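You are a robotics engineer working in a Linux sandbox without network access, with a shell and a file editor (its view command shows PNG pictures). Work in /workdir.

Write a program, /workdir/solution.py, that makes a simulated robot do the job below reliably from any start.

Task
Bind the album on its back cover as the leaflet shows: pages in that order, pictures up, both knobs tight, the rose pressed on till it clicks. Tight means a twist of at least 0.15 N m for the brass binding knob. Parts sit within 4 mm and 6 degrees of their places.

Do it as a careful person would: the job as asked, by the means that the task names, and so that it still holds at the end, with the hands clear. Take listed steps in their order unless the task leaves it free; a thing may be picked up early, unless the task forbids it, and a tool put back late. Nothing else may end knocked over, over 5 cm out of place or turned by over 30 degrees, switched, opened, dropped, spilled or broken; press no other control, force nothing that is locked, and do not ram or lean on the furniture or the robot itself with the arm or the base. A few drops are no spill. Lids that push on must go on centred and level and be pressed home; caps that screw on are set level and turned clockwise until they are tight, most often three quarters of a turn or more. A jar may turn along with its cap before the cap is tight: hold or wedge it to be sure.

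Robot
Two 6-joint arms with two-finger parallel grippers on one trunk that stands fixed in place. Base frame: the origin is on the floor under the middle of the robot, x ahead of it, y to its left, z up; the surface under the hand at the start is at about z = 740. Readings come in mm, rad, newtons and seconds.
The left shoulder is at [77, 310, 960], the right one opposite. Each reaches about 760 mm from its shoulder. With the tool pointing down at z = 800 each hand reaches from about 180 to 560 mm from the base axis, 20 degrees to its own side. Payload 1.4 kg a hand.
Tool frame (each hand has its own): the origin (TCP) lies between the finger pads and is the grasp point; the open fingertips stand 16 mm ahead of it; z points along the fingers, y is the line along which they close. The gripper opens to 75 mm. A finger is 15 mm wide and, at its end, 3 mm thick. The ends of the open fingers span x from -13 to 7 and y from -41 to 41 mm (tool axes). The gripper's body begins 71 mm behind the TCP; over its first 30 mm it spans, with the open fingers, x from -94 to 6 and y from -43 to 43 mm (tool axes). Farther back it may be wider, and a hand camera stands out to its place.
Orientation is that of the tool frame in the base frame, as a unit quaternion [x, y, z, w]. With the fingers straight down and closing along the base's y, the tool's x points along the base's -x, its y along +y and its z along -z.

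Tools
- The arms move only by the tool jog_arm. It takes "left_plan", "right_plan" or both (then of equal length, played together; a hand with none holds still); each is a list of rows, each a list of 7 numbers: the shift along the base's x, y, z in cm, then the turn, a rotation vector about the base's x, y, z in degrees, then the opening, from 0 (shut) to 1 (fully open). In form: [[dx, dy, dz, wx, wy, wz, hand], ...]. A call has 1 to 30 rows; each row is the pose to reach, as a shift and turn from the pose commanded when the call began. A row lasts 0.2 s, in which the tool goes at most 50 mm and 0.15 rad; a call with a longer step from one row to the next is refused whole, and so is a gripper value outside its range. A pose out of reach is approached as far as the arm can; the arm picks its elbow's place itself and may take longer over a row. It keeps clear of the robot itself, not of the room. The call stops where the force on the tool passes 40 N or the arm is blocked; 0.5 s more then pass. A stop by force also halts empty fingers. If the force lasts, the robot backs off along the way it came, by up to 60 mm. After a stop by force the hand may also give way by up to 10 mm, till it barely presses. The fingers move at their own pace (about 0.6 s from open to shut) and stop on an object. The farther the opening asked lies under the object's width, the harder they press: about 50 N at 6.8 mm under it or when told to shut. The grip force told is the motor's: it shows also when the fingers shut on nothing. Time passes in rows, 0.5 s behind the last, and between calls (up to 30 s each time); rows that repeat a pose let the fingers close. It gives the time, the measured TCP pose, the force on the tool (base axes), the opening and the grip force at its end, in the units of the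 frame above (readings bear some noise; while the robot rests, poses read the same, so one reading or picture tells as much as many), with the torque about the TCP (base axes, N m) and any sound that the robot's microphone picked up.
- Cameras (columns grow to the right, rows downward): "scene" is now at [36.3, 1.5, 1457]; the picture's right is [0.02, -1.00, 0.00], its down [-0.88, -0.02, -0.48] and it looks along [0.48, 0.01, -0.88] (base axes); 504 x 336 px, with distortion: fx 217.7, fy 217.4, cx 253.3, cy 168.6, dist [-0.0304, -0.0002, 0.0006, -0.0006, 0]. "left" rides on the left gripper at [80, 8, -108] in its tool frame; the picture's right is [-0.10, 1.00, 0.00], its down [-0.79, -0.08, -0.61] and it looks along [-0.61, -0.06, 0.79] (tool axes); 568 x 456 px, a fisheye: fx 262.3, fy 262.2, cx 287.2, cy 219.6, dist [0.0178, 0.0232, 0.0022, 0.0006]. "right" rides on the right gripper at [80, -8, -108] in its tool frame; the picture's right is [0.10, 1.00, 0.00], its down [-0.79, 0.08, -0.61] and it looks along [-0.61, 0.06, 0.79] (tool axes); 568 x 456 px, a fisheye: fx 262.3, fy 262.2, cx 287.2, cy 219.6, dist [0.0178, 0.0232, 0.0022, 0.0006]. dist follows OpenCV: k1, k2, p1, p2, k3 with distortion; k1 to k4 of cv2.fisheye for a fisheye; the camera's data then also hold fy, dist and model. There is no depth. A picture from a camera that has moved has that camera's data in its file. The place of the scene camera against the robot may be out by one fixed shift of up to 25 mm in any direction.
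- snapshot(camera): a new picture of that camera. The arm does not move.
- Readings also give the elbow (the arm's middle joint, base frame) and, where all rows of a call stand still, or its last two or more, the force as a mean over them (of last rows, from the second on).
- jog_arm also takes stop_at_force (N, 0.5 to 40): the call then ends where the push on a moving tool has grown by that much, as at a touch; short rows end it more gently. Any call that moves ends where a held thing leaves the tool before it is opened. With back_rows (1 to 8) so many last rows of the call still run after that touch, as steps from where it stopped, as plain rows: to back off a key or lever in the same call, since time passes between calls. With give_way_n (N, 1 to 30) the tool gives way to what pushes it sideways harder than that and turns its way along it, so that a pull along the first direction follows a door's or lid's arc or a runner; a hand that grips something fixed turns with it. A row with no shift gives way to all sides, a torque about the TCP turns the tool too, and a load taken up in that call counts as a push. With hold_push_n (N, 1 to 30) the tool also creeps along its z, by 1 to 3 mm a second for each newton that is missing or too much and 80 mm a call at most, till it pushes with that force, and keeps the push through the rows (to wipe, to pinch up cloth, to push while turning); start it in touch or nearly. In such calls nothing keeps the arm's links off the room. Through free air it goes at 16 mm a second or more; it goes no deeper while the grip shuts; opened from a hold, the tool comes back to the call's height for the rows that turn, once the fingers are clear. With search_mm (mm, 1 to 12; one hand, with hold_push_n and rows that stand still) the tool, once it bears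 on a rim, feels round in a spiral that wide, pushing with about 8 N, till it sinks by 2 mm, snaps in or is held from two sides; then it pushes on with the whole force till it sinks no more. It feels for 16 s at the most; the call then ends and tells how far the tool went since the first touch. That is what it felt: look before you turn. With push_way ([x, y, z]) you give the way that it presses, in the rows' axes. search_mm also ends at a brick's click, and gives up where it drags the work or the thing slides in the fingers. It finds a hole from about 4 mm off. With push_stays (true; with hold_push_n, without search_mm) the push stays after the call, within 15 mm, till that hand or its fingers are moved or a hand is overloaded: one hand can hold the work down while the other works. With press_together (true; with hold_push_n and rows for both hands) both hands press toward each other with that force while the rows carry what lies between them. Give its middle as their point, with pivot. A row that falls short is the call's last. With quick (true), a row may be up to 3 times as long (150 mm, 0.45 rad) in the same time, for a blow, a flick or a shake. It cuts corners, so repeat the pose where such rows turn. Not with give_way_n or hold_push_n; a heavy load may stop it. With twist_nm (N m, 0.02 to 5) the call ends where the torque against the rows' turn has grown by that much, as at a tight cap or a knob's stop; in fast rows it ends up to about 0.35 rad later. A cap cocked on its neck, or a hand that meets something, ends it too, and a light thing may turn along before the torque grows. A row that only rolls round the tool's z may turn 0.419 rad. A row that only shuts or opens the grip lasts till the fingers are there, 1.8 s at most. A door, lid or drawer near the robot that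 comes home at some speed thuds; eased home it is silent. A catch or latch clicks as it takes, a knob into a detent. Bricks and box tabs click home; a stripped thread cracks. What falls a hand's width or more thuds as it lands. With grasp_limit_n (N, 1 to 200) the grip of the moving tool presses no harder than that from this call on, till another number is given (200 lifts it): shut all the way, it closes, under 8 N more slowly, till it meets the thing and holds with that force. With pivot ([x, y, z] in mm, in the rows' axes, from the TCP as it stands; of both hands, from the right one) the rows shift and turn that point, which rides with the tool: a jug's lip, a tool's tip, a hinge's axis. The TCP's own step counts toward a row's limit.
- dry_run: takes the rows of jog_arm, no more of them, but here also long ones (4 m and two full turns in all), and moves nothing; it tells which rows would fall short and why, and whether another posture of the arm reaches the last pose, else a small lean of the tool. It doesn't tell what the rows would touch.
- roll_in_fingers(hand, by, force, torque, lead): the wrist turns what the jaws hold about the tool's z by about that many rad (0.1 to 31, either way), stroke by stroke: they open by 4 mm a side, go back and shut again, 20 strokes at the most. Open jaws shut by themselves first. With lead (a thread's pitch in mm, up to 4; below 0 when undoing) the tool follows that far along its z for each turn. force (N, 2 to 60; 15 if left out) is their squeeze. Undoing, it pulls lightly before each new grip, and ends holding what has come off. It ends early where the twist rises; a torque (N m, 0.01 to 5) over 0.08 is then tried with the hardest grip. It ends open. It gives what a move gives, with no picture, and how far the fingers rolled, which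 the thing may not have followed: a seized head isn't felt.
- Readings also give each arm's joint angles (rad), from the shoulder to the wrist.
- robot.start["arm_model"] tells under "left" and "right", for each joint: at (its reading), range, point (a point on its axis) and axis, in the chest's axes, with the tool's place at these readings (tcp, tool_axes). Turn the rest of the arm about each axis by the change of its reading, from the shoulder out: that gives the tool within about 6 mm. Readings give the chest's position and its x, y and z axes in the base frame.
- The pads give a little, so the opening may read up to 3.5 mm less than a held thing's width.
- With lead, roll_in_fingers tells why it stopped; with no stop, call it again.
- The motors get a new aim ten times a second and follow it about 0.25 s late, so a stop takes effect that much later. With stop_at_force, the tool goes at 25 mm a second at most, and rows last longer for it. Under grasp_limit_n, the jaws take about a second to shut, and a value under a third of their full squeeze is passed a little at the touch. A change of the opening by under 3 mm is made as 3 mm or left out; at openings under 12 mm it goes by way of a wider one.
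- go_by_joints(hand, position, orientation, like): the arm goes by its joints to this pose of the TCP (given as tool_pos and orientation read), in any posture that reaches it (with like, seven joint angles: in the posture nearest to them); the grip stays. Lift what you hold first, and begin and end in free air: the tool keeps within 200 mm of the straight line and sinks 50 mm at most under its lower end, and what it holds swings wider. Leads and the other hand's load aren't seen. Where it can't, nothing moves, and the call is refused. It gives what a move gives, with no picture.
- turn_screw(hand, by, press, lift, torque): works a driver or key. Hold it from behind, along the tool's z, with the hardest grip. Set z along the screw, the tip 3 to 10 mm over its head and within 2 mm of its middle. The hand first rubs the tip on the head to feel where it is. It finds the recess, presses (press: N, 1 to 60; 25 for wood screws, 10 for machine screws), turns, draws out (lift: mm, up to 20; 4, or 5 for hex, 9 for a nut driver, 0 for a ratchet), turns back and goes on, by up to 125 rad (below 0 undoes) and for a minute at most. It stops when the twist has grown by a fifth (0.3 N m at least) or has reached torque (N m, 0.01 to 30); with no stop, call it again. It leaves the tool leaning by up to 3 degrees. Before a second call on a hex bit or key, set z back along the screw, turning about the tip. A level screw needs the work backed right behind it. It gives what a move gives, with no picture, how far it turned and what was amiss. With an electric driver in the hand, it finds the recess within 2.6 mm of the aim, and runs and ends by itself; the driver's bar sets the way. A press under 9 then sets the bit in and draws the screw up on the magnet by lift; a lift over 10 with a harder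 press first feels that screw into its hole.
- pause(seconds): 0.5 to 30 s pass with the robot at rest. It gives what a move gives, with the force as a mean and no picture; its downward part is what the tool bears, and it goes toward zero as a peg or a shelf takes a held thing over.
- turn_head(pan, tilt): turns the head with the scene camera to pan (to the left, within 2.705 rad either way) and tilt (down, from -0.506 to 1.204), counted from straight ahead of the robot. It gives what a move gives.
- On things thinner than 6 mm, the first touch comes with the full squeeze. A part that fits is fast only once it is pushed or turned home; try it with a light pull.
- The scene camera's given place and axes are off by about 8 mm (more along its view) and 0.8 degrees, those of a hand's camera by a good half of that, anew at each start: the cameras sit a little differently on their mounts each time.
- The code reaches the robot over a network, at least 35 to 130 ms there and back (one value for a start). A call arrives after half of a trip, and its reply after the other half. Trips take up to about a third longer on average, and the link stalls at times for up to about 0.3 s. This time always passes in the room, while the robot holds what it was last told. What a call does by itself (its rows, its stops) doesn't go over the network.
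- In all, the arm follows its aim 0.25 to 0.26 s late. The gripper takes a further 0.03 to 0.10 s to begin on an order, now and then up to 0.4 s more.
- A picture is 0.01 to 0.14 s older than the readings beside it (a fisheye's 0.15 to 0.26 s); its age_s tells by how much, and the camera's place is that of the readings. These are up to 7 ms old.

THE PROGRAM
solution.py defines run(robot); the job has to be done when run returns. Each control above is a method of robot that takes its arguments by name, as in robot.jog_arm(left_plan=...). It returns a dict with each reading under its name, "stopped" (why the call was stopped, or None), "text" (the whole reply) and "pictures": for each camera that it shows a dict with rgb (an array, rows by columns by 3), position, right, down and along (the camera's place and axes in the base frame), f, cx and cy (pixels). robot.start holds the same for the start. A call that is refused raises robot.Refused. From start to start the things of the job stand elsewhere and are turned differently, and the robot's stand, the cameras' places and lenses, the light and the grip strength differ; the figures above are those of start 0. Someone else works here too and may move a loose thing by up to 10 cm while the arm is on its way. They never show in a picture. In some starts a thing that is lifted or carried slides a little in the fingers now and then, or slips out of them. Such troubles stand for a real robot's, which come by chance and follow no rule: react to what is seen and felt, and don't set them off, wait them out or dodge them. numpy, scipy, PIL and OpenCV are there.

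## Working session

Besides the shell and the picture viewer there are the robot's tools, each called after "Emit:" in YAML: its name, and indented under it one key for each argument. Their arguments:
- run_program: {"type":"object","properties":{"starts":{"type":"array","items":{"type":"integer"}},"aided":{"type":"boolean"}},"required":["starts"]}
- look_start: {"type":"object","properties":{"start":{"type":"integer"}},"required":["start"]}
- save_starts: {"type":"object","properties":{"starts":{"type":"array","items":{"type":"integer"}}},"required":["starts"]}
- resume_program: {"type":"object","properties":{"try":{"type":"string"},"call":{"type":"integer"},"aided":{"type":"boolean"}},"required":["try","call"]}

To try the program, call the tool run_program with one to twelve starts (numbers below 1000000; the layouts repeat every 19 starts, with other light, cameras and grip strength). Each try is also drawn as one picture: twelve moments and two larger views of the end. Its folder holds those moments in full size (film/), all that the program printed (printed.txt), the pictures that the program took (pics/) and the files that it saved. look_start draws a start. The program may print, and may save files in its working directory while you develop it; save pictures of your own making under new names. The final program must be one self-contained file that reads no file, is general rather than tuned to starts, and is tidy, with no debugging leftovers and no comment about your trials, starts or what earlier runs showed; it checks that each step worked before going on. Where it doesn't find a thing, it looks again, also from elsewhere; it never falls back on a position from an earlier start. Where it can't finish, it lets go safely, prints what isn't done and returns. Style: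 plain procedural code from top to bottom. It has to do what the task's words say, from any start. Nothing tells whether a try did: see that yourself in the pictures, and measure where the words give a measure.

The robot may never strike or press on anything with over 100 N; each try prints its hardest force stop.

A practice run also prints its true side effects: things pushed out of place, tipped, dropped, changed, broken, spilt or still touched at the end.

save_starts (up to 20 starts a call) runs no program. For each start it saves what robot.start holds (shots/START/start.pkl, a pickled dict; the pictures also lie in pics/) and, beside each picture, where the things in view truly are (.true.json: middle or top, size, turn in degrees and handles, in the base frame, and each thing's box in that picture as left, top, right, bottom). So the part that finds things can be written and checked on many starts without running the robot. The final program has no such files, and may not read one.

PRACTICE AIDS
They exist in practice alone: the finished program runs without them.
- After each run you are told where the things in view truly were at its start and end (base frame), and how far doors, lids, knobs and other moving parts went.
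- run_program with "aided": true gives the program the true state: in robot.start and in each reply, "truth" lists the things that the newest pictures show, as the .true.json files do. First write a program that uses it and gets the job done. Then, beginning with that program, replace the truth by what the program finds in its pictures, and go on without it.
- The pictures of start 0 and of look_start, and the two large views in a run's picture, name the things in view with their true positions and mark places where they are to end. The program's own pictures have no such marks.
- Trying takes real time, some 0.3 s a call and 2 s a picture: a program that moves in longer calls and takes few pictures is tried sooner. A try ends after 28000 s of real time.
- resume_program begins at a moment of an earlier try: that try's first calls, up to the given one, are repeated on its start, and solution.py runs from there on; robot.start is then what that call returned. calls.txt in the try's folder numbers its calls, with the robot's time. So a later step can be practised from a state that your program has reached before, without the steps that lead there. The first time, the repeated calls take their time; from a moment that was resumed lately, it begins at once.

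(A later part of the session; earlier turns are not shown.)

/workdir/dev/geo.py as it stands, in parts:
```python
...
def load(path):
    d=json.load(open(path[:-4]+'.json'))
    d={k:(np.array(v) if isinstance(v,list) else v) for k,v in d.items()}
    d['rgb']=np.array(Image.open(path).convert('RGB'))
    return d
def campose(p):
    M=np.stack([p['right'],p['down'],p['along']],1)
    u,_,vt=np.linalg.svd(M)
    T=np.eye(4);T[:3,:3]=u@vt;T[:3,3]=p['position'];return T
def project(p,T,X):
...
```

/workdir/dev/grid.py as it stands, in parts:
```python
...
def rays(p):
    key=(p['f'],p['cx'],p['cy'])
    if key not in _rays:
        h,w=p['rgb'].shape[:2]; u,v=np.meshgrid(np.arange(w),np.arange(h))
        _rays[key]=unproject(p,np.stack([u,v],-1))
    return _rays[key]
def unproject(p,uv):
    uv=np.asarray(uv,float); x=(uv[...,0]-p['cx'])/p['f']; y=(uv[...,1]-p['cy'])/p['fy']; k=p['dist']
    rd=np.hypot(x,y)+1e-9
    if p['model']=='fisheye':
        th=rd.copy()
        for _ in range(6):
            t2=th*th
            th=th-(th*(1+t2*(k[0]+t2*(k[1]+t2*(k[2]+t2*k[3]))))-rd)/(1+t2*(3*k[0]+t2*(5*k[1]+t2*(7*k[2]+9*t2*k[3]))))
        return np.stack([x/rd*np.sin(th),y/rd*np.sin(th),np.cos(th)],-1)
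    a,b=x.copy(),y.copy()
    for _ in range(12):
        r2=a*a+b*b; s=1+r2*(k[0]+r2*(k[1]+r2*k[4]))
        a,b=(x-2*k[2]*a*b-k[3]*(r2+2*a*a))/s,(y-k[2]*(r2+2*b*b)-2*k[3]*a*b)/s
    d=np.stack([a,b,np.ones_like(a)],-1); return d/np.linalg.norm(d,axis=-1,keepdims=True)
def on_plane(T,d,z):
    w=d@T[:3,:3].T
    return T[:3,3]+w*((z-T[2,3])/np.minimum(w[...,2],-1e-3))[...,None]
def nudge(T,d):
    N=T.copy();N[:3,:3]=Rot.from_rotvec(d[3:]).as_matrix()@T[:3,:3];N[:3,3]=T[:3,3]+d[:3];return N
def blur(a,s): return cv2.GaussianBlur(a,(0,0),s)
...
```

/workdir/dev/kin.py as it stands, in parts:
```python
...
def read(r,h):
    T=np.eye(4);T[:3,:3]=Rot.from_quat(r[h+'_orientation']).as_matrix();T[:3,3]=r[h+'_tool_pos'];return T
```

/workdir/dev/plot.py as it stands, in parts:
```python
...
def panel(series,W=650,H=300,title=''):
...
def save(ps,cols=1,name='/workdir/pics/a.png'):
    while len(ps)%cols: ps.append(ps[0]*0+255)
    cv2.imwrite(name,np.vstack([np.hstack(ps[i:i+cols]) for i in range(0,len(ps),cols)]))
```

View /workdir/pics/a.png

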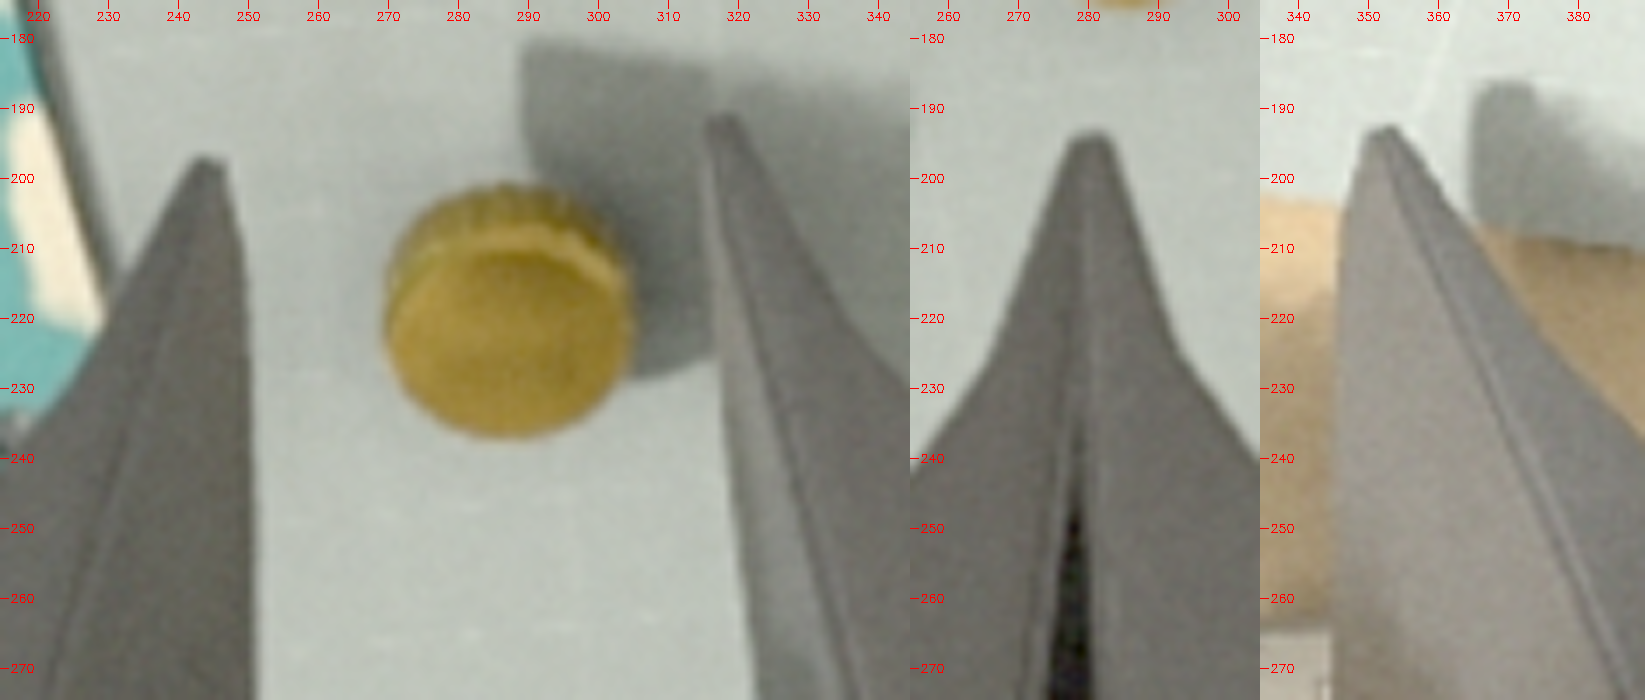

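```bash
cd /workdir
cd dev; cat > t11.py <<'E'
from grid import *
from plot import *
np.set_printoptions(precision=2,suppress=True,linewidth=200)
pts={};tiles=[]
for k in range(19):
    for c in('scene','left','right'):
        f=f'/workdir/shots/{k}/pics/000_{c}'; p=load(f+'.png'); th=json.load(open(f+'.true.json'))['things']
        mid=[t for t in th if 'board' in t['name']]
        if not mid: continue
        mid=mid[0]['centre']; T=campose(p); X=on_plane(T,rays(p),748); sm=blur(p['rgb'].astype(np.float32),.7)+4
        ins=(abs(X[...,0]-mid[0])<160)&(abs(X[...,1]-mid[1])<400); 
        if c!='scene': ins[240:]=False
        ch=np.log(sm[...,[0,2]]/sm[...,1:2]); L=np.log(sm[...,1])
        H,e0,e1=np.histogram2d(*ch[ins].T,bins=80,range=[[-.8,.8],[-.8,.8]],weights=np.minimum(sm[...,1][ins],130)**3); i,j=np.unravel_index(blur(H,1).argmax(),H.shape); mode=np.array([e0[i],e1[j]])+.01
        m=ins&(np.linalg.norm(ch-mode,axis=-1)<.05); Lm=np.percentile(L[m],70)
        if c=='right': print(k,c,mode,np.exp(Lm).round(),end='; '); tiles.append(p['rgb'][:240:,40:520])
        for t in th:
            if 'box' not in t or 'board' in t['name'] or 'leaf' in t['name']: continue
            l,u,r,b=t['box']; cc=(ch[max(u,0):b+1,max(l,0):r+1]-mode).reshape(-1,2); LL=L[max(u,0):b+1,max(l,0):r+1].ravel()-Lm
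            n=t['name'].split()[0]
            sel=np.linalg.norm(cc,axis=1)>.2 if n not in('white','back') else LL>0.15 if n=='white' else LL<-.4
            if sel.sum()>6: pts.setdefault((c=='scene',n),[]).append([*np.median(cc[sel],0),np.median(LL[sel])])
col=dict(red='r',teal='c',yellow='g',purple='m',brass='k',wooden='b',white='k',back='b')
save([panel([(np.array(v)[:,0],np.array(v)[:,1],col[n]+'.') for (sc,n),v in pts.items() if sc==S],600,450) for S in(True,False)],2)
print()
for k,v in sorted(pts.items()): print(k,np.percentile(v,[5,50,95],axis=0).T.ravel())
tiles=[cv2.resize(t,None,fx=.75,fy=.75,interpolation=cv2.INTER_AREA) for t in tiles]+[np.zeros((180,360,3),np.uint8)]*3
Image.fromarray(np.vstack([np.hstack(tiles[i:i+4]) for i in range(0,20,4)])).save('../pics/b.png')
E
python3 t11.py
```

```text
0 right [-0.05 -0.07] 150.0; 1 right [-0.07 -0.01] 139.0; 2 right [-0.01 -0.11] 161.0; 3 right [-0.07 -0.05] 179.0; 4 right [-0.05 -0.05] 202.0; 5 right [-0.05 -0.07] 139.0; 6 right [-0.05 -0.03] 151.0; 7 right [ 0.01 -0.11] 185.0; 8 right [-0.09 -0.05] 159.0; 9 right [-0.05 -0.01] 147.0; 10 right [ 0.01 -0.09] 150.0; 11 right [-0.13  0.01] 141.0; 12 right [-0.01 -0.13] 162.0; 13 right [-0.03 -0.01] 153.0; 14 right [-0.03 -0.05] 176.0; 15 right [-0.03 -0.07] 149.0; 16 right [-0.01 -0.09] 153.0; 17 right [-0.07 -0.05] 140.0; 18 right [-0.01 -0.11] 156.0; 
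(False, 'back') [ 0.08  0.09  0.11 -0.04 -0.02  0.03 -1.37 -1.14 -0.78]
(False, 'brass') [ 0.22  0.27  0.3  -0.88 -0.68 -0.39 -0.73 -0.48 -0.29]
(False, 'purple') [ 0.24  0.28  0.33  0.34  0.4   0.46 -0.72 -0.5  -0.27]
(False, 'red') [ 0.39  0.72  0.82 -0.11 -0.07 -0.05 -0.69 -0.56 -0.15]
(False, 'teal') [-0.65 -0.57 -0.51 -0.02  0.01  0.02 -0.83 -0.54 -0.15]
(False, 'white') [ 0.05  0.11  0.18 -0.18 -0.06  0.    0.22  0.26  0.34]
(False, 'wooden') [ 0.21  0.24  0.28 -0.33 -0.29 -0.23 -0.88 -0.31 -0.02]
(False, 'yellow') [ 0.23  0.25  0.28 -0.87 -0.73 -0.42 -0.58 -0.31  0.09]
(True, 'back') [ 0.07  0.09  0.11 -0.03 -0.01  0.02 -1.37 -1.24 -0.95]
(True, 'brass') [ 0.19  0.23  0.28 -0.63 -0.53 -0.44 -0.75 -0.57 -0.44]
(True, 'purple') [ 0.26  0.29  0.31  0.37  0.41  0.43 -0.63 -0.56 -0.42]
(True, 'red') [ 0.4   0.59  0.69 -0.08 -0.06 -0.05 -0.68 -0.6  -0.44]
(True, 'teal') [-0.58 -0.55 -0.49 -0.02  0.    0.02 -0.81 -0.54 -0.29]
(True, 'white') [ 0.04  0.09  0.16 -0.15 -0.05  0.    0.19  0.27  0.3 ]
(True, 'wooden') [ 0.17  0.2   0.22 -0.24 -0.21 -0.19 -0.86 -0.41 -0.03]
(True, 'yellow') [ 0.22  0.24  0.26 -0.73 -0.66 -0.44 -0.64 -0.29 -0.08]
```

View /workdir/pics/a.png

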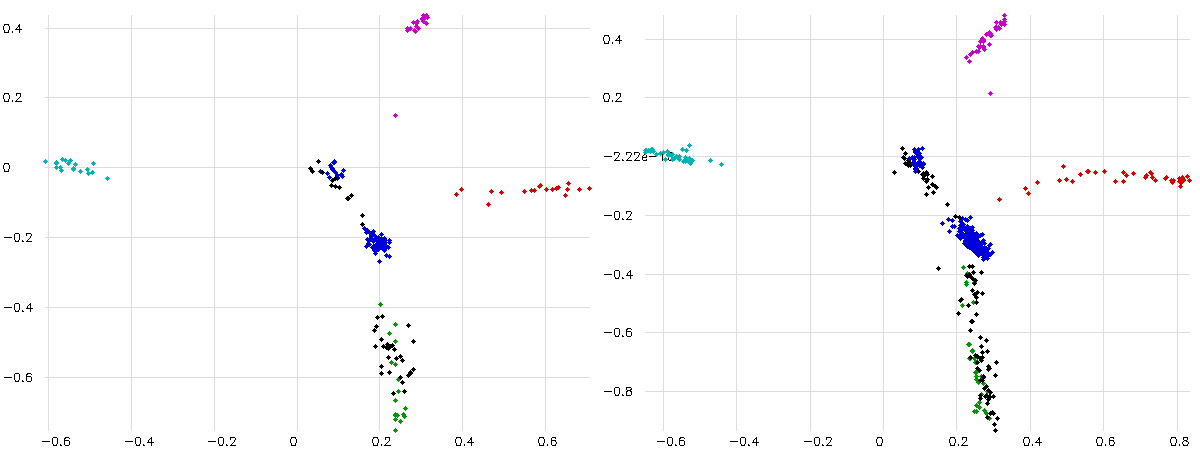

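View /workdir/pics/b.png

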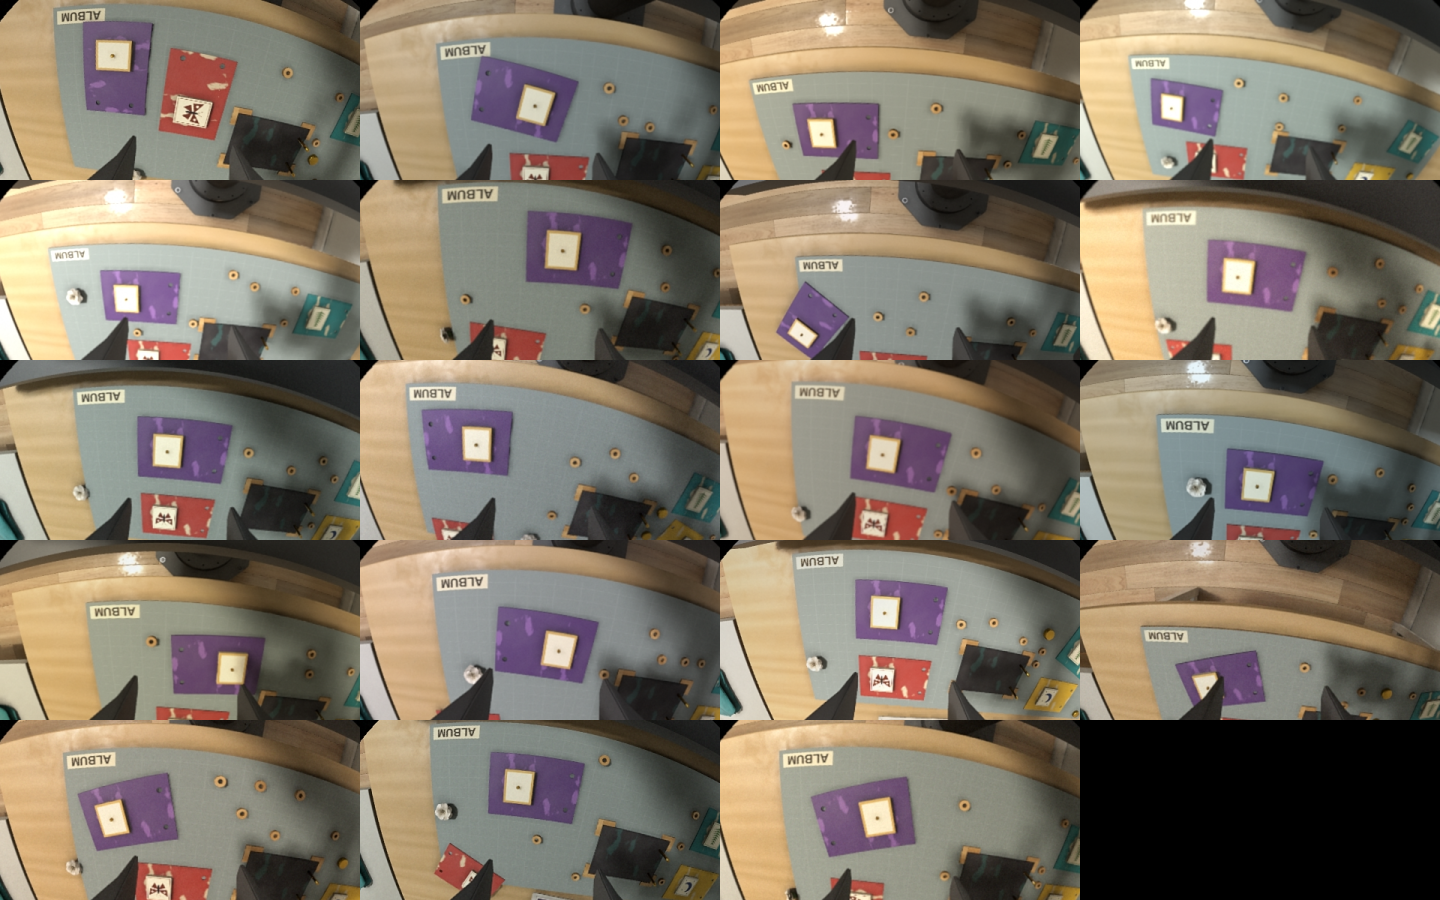

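```bash
cd /workdir/dev; cat > t12.py <<'E'
from grid import *
from scipy.optimize import least_squares
np.set_printoptions(precision=2,suppress=True,linewidth=200)
def nominal(h):
    sg=1 if h=='left' else -1; M=np.eye(4); M[:3,3]=[80,8*sg,-108]
    a=np.array([-80,-8*sg,104.]);a/=np.linalg.norm(a); r=np.array([-.0977*sg,.9952,0]); r-=a*(r@a); r/=np.linalg.norm(r)
    M[:3,:3]=np.stack([r,np.cross(a,r),a],1); return M
def model(g,w):
    xa,ta,xb,xc,xd,td,zd,xe,te=g
    P=[];Tn=[];S=[]
    for sg in(-1,1):
        f=lambda x,t,z:np.array([x,sg*(w/2+t),z])
        for a,b,n,lo,hi in((f(xe,te,-35),f(xd,td,zd),8,.1,.85),(f(xd,td,zd),f(xa,ta,16),10,.1,.9),(f(xa,ta,16),f(xa,0,16),3,.4,.6),(f(xa,0,16),f(xb,0,16),4,.25,.8),(f(xb,0,16),f(xc,0,-35),14,.05,.9)):
            for t in np.linspace(lo,hi,n): P.append(a+(b-a)*t);Tn.append((b-a)/np.linalg.norm(b-a));S.append(-sg)
    return np.array(P),np.array(Tn),np.array(S)
def normals(p,M,P,Tn,S):
    uv=project(p,M,P);t=project(p,M,P+Tn*.1)-uv;t/=np.linalg.norm(t,axis=1)[:,None]; return uv,np.stack([t[:,1],-t[:,0]],1)*S[:,None]
def samp(g,uv): uv=uv.astype(np.float32); return cv2.remap(g,uv[...,0],uv[...,1],cv2.INTER_CUBIC)
items=[]
for k in range(19):
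    for h in('left','right'): items.append((h,[(load(f'/workdir/shots/{k}/pics/000_{h}.png'),75)]))
P_='/workdir/runs/003_start0/pics/'
items[0][1].extend([(load(P_+'016_left.png'),75),(load(P_+'018_left.png'),37.5)])
g=np.array([2,2,-6,-50,-1,6,-9,-3,18.]); X=np.zeros((len(items),6))
for h,ps in items:
    for p,w in ps: p['g']=p['rgb'].astype(np.float32).mean(2); p['gs']=np.log(blur(p['g'],1)+10)
for it in range(9):
    if it in(0,3):
        for i,(h,ps) in enumerate(items):
            p,w=ps[0];P,Tn,S=model(g,w);M=nominal(h);uv,n=normals(p,M,P,Tn,S)
            D=np.stack(np.meshgrid(*[np.arange(-10,10.1,.7)]*3),-1).reshape(-1,3)
            U=project(p,M,P[None]-D[:,None]); sc=np.clip(samp(p['gs'],U+1.5*n)-samp(p['gs'],U-1.5*n),-.1,.5).sum(1); X[i]=np.r_[D[sc.argmax()],0,0,0]
    obs=[];R=5 if it<3 else 2.5
    for i,(h,ps) in enumerate(items):
        for p,w in ps:
            uv,n=normals(p,nudge(nominal(h),X[i]),*model(g,w)); o=np.arange(-R-.25,R+.3,.25)
            pr=samp(blur(p['g'],.6),uv[:,None]+o[None,:,None]*n[:,None]); d=pr[:,2:]-pr[:,:-2]; j=d.argmax(1)
            obs.append((i,h,p,w,uv+o[1:-1][j][:,None]*n,n,(d.max(1)>2.5)&(j>0)&(j<d.shape[1]-1)))
    def res(v):
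        x=v[9:].reshape(-1,6); mm={w:model(v[:9],w)[0] for w in(75,37.5)}
        return np.concatenate([((project(p,nudge(nominal(h),x[i]),mm[w])-e)*n).sum(1)*ok for i,h,p,w,e,n,ok in obs]+[x[:,:3].ravel()/10,x[:,3:].ravel()/.015,x[:,:3].mean(0)*5,(v[:9]-g)/100])
    r=least_squares(res,np.r_[g,X.ravel()],loss='cauchy',f_scale=.5,max_nfev=4,x_scale=np.r_[np.ones(9),np.tile([1,1,1,.01,.01,.01],len(items))]); g=r.x[:9];X=r.x[9:].reshape(-1,6)
    print(g,np.median(abs(r.fun)),X[:,:3].std(0),np.degrees(X[:,3:].std(0)))
print(X[:8,:3],np.linalg.norm(X[:,:3],axis=1))
T=[]
for i,h,p,w,e,n,ok in obs[:6]:
    im=cv2.resize((255*(p['rgb'][170:290,170:410]/255)**.6).astype(np.uint8),None,fx=2.5,fy=2.5,interpolation=cv2.INTER_CUBIC)
    for u in project(p,nudge(nominal(h),X[i]),model(g,w)[0]): cv2.circle(im,tuple(((u-[170,170]+.5)*2.5).astype(int)),1,(255,0,0),-1)
    T.append(im)
Image.fromarray(np.vstack([np.hstack(T[:3]),np.hstack(T[3:])])).save('../pics/a.png')
E
time python3 t12.py
```

```text
[  2.   2.  -6. -50.  -1.   6.  -9.  -3.  18.] 0.7500000000000007 [3.01 2.62 4.36] [0. 0. 0.]
[  2.   2.  -6. -50.  -1.   6.  -9.  -3.  18.] 0.7500000000000007 [3.01 2.62 4.36] [0. 0. 0.]
[  2.   2.  -6. -50.  -1.   6.  -9.  -3.  18.] 0.7500000000000007 [3.01 2.62 4.36] [0. 0. 0.]
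[  2.   2.  -6. -50.  -1.   6.  -9.  -3.  18.] 0.5000000000000067 [3.01 2.62 4.36] [0. 0. 0.]
[  2.   2.  -6. -50.  -1.   6.  -9.  -3.  18.] 0.5000000000000067 [3.01 2.62 4.36] [0. 0. 0.]
[  2.   2.  -6. -50.  -1.   6.  -9.  -3.  18.] 0.5000000000000067 [3.01 2.62 4.36] [0. 0. 0.]
[  2.   2.  -6. -50.  -1.   6.  -9.  -3.  18.] 0.5000000000000067 [3.01 2.62 4.36] [0. 0. 0.]
[  2.   2.  -6. -50.  -1.   6.  -9.  -3.  18.] 0.5000000000000067 [3.01 2.62 4.36] [0. 0. 0.]
[  2.   2.  -6. -50.  -1.   6.  -9.  -3.  18.] 0.5000000000000067 [3.01 2.62 4.36] [0. 0. 0.]
[[ -4.4   3.3  -0.2]
 [ -5.8   1.2  -8.6]
 [-10.    3.3  -3. ]
 [ -6.5   1.2   6.8]
 [ -5.1   6.1  -0.9]
 [ -6.5  -0.2   1.9]
 [ -8.6  -0.2  -3. ]
 [ -3.7   3.3  -3.7]] [ 5.5  10.44 10.95  9.48  8.    6.77  9.11  6.19  6.59 11.35  7.9  10.13  5.97  7.22  8.87  7.52 10.05  7.41 10.66  7.14  8.83 10.36  3.91 10.16  9.41 10.2   8.06 14.7  10.73 11.62 10.3  11.   10.67
  9.51  7.34  9.29 10.6   8.75]
real	0m17.876s
user	0m20.924s
sys	0m0.324s
```

View /workdir/pics/a.png

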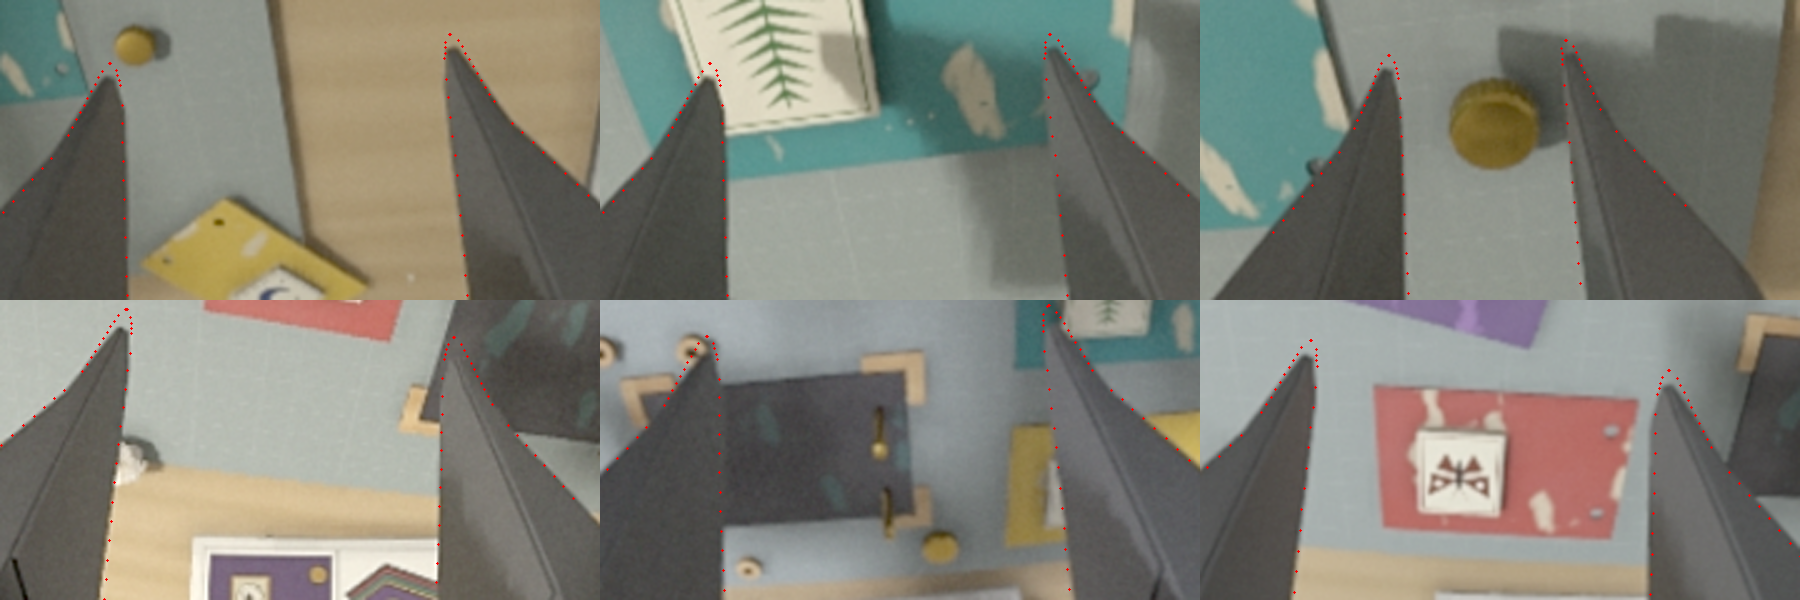

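```bash
cd /workdir/dev; python3 - <<'E'
s=open('t12.py').read()
old=s[s.index("    r=least_squares"):s.index("    print(g,np.median")]
new='''    v=np.r_[g,X.ravel()]; r0=res(v); Jm=np.stack([(res(v+d)-r0)/1e-4 for d in np.eye(len(v))*1e-4],1); dx=np.zeros(len(v)); nobs=sum(len(o[4]) for o in obs)
    for _ in range(6):
        w=1/(1+((r0+Jm@dx)/(3 if it<4 else .5))**2); w[nobs:]=1; dx=-np.linalg.solve(Jm.T@(Jm*w[:,None]),Jm.T@(w*r0))
    v=v+dx; g=v[:9];X=v[9:].reshape(-1,6); r=type('R',(),dict(fun=res(v)))
'''
s=s.replace(old,new).replace("range(9):","range(12):").replace("in(0,3)","in(0,5)").replace("R=5 if it<3","R=7 if it<4").replace("g=np.array([2,2,-6,-50,-1,6,-9,-3,18.])","g=np.array([2,2,-6,-50,2,6,-9,0,18.])")
open('t12.py','w').write(s)
E
time python3 t12.py
```

```text
[  7.77   2.46  -5.58 -41.77   8.89   6.4  -12.48   9.05  15.5 ] 0.25107995659806087 [3.15 2.34 5.07] [0.28 0.38 0.47]
[  7.88   2.51  -5.96 -41.54   8.88   6.39 -12.32   8.73  15.81] 0.24666311461037602 [3.21 2.37 4.93] [0.28 0.38 0.5 ]
[  7.88   2.46  -6.07 -41.53   9.16   6.28 -12.9    8.7   15.81] 0.25288801173987474 [3.18 2.41 4.97] [0.29 0.37 0.52]
[  7.89   2.45  -6.07 -41.51   8.88   6.39 -12.28   8.65  15.87] 0.2490979194897552 [3.23 2.34 4.91] [0.28 0.35 0.53]
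[  6.9    2.73  -6.32 -40.93   9.09   6.12 -13.96   9.69  14.1 ] 0.1915581816955107 [3.14 2.3  4.88] [0.29 0.22 0.22]
[  6.97   2.73  -6.04 -40.82   9.24   6.06 -14.06  10.16  13.65] 0.18152862275198084 [3.24 2.31 4.66] [0.32 0.24 0.21]
[  6.87   2.77  -6.21 -40.75   8.75   6.38 -13.71   9.69  14.11] 0.18933764331557285 [3.22 2.27 4.7 ] [0.31 0.24 0.21]
[  6.85   2.79  -6.18 -40.73   8.9    6.25 -13.75   9.87  13.93] 0.20705825618791887 [3.18 2.26 4.71] [0.31 0.25 0.21]
[  6.86   2.78  -6.19 -40.73   8.9    6.3  -13.95  10.05  13.72] 0.20454675128250166 [3.17 2.23 4.7 ] [0.3  0.26 0.23]
[  6.85   2.79  -6.13 -40.78   8.93   6.21 -13.76   9.65  14.16] 0.2111289425471379 [3.17 2.27 4.72] [0.29 0.25 0.24]
[  6.84   2.79  -6.12 -40.79   8.9    6.26 -13.83  10.17  13.59] 0.20379691619356335 [3.19 2.25 4.69] [0.32 0.24 0.22]
[  6.86   2.78  -6.14 -40.78   8.61   6.44 -13.51   9.51  14.33] 0.2049269415108138 [3.22 2.31 4.7 ] [0.29 0.24 0.22]
[[ 2.95  1.69  0.71]
 [ 0.91  0.35 -5.28]
 [-2.79  2.1  -0.81]
 [ 0.45  1.29  7.8 ]
 [ 2.53  4.52 -0.81]
 [ 1.08 -1.11  1.53]
 [-1.39 -1.   -0.88]
 [ 4.13  2.69 -5.04]] [ 3.48  5.37  3.58  7.91  5.25  2.17  1.92  7.05  4.31  6.14  5.77  7.18  7.59  1.88  6.31  6.13  8.19  3.81  7.1   6.32  1.03  6.42  8.49 13.39  6.25  5.52  5.33  6.67  3.95 10.62  3.46  6.19  4.2
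  3.62  2.94  6.66  4.13  8.36]
real	0m20.379s
user	0m23.068s
sys	0m0.332s
```

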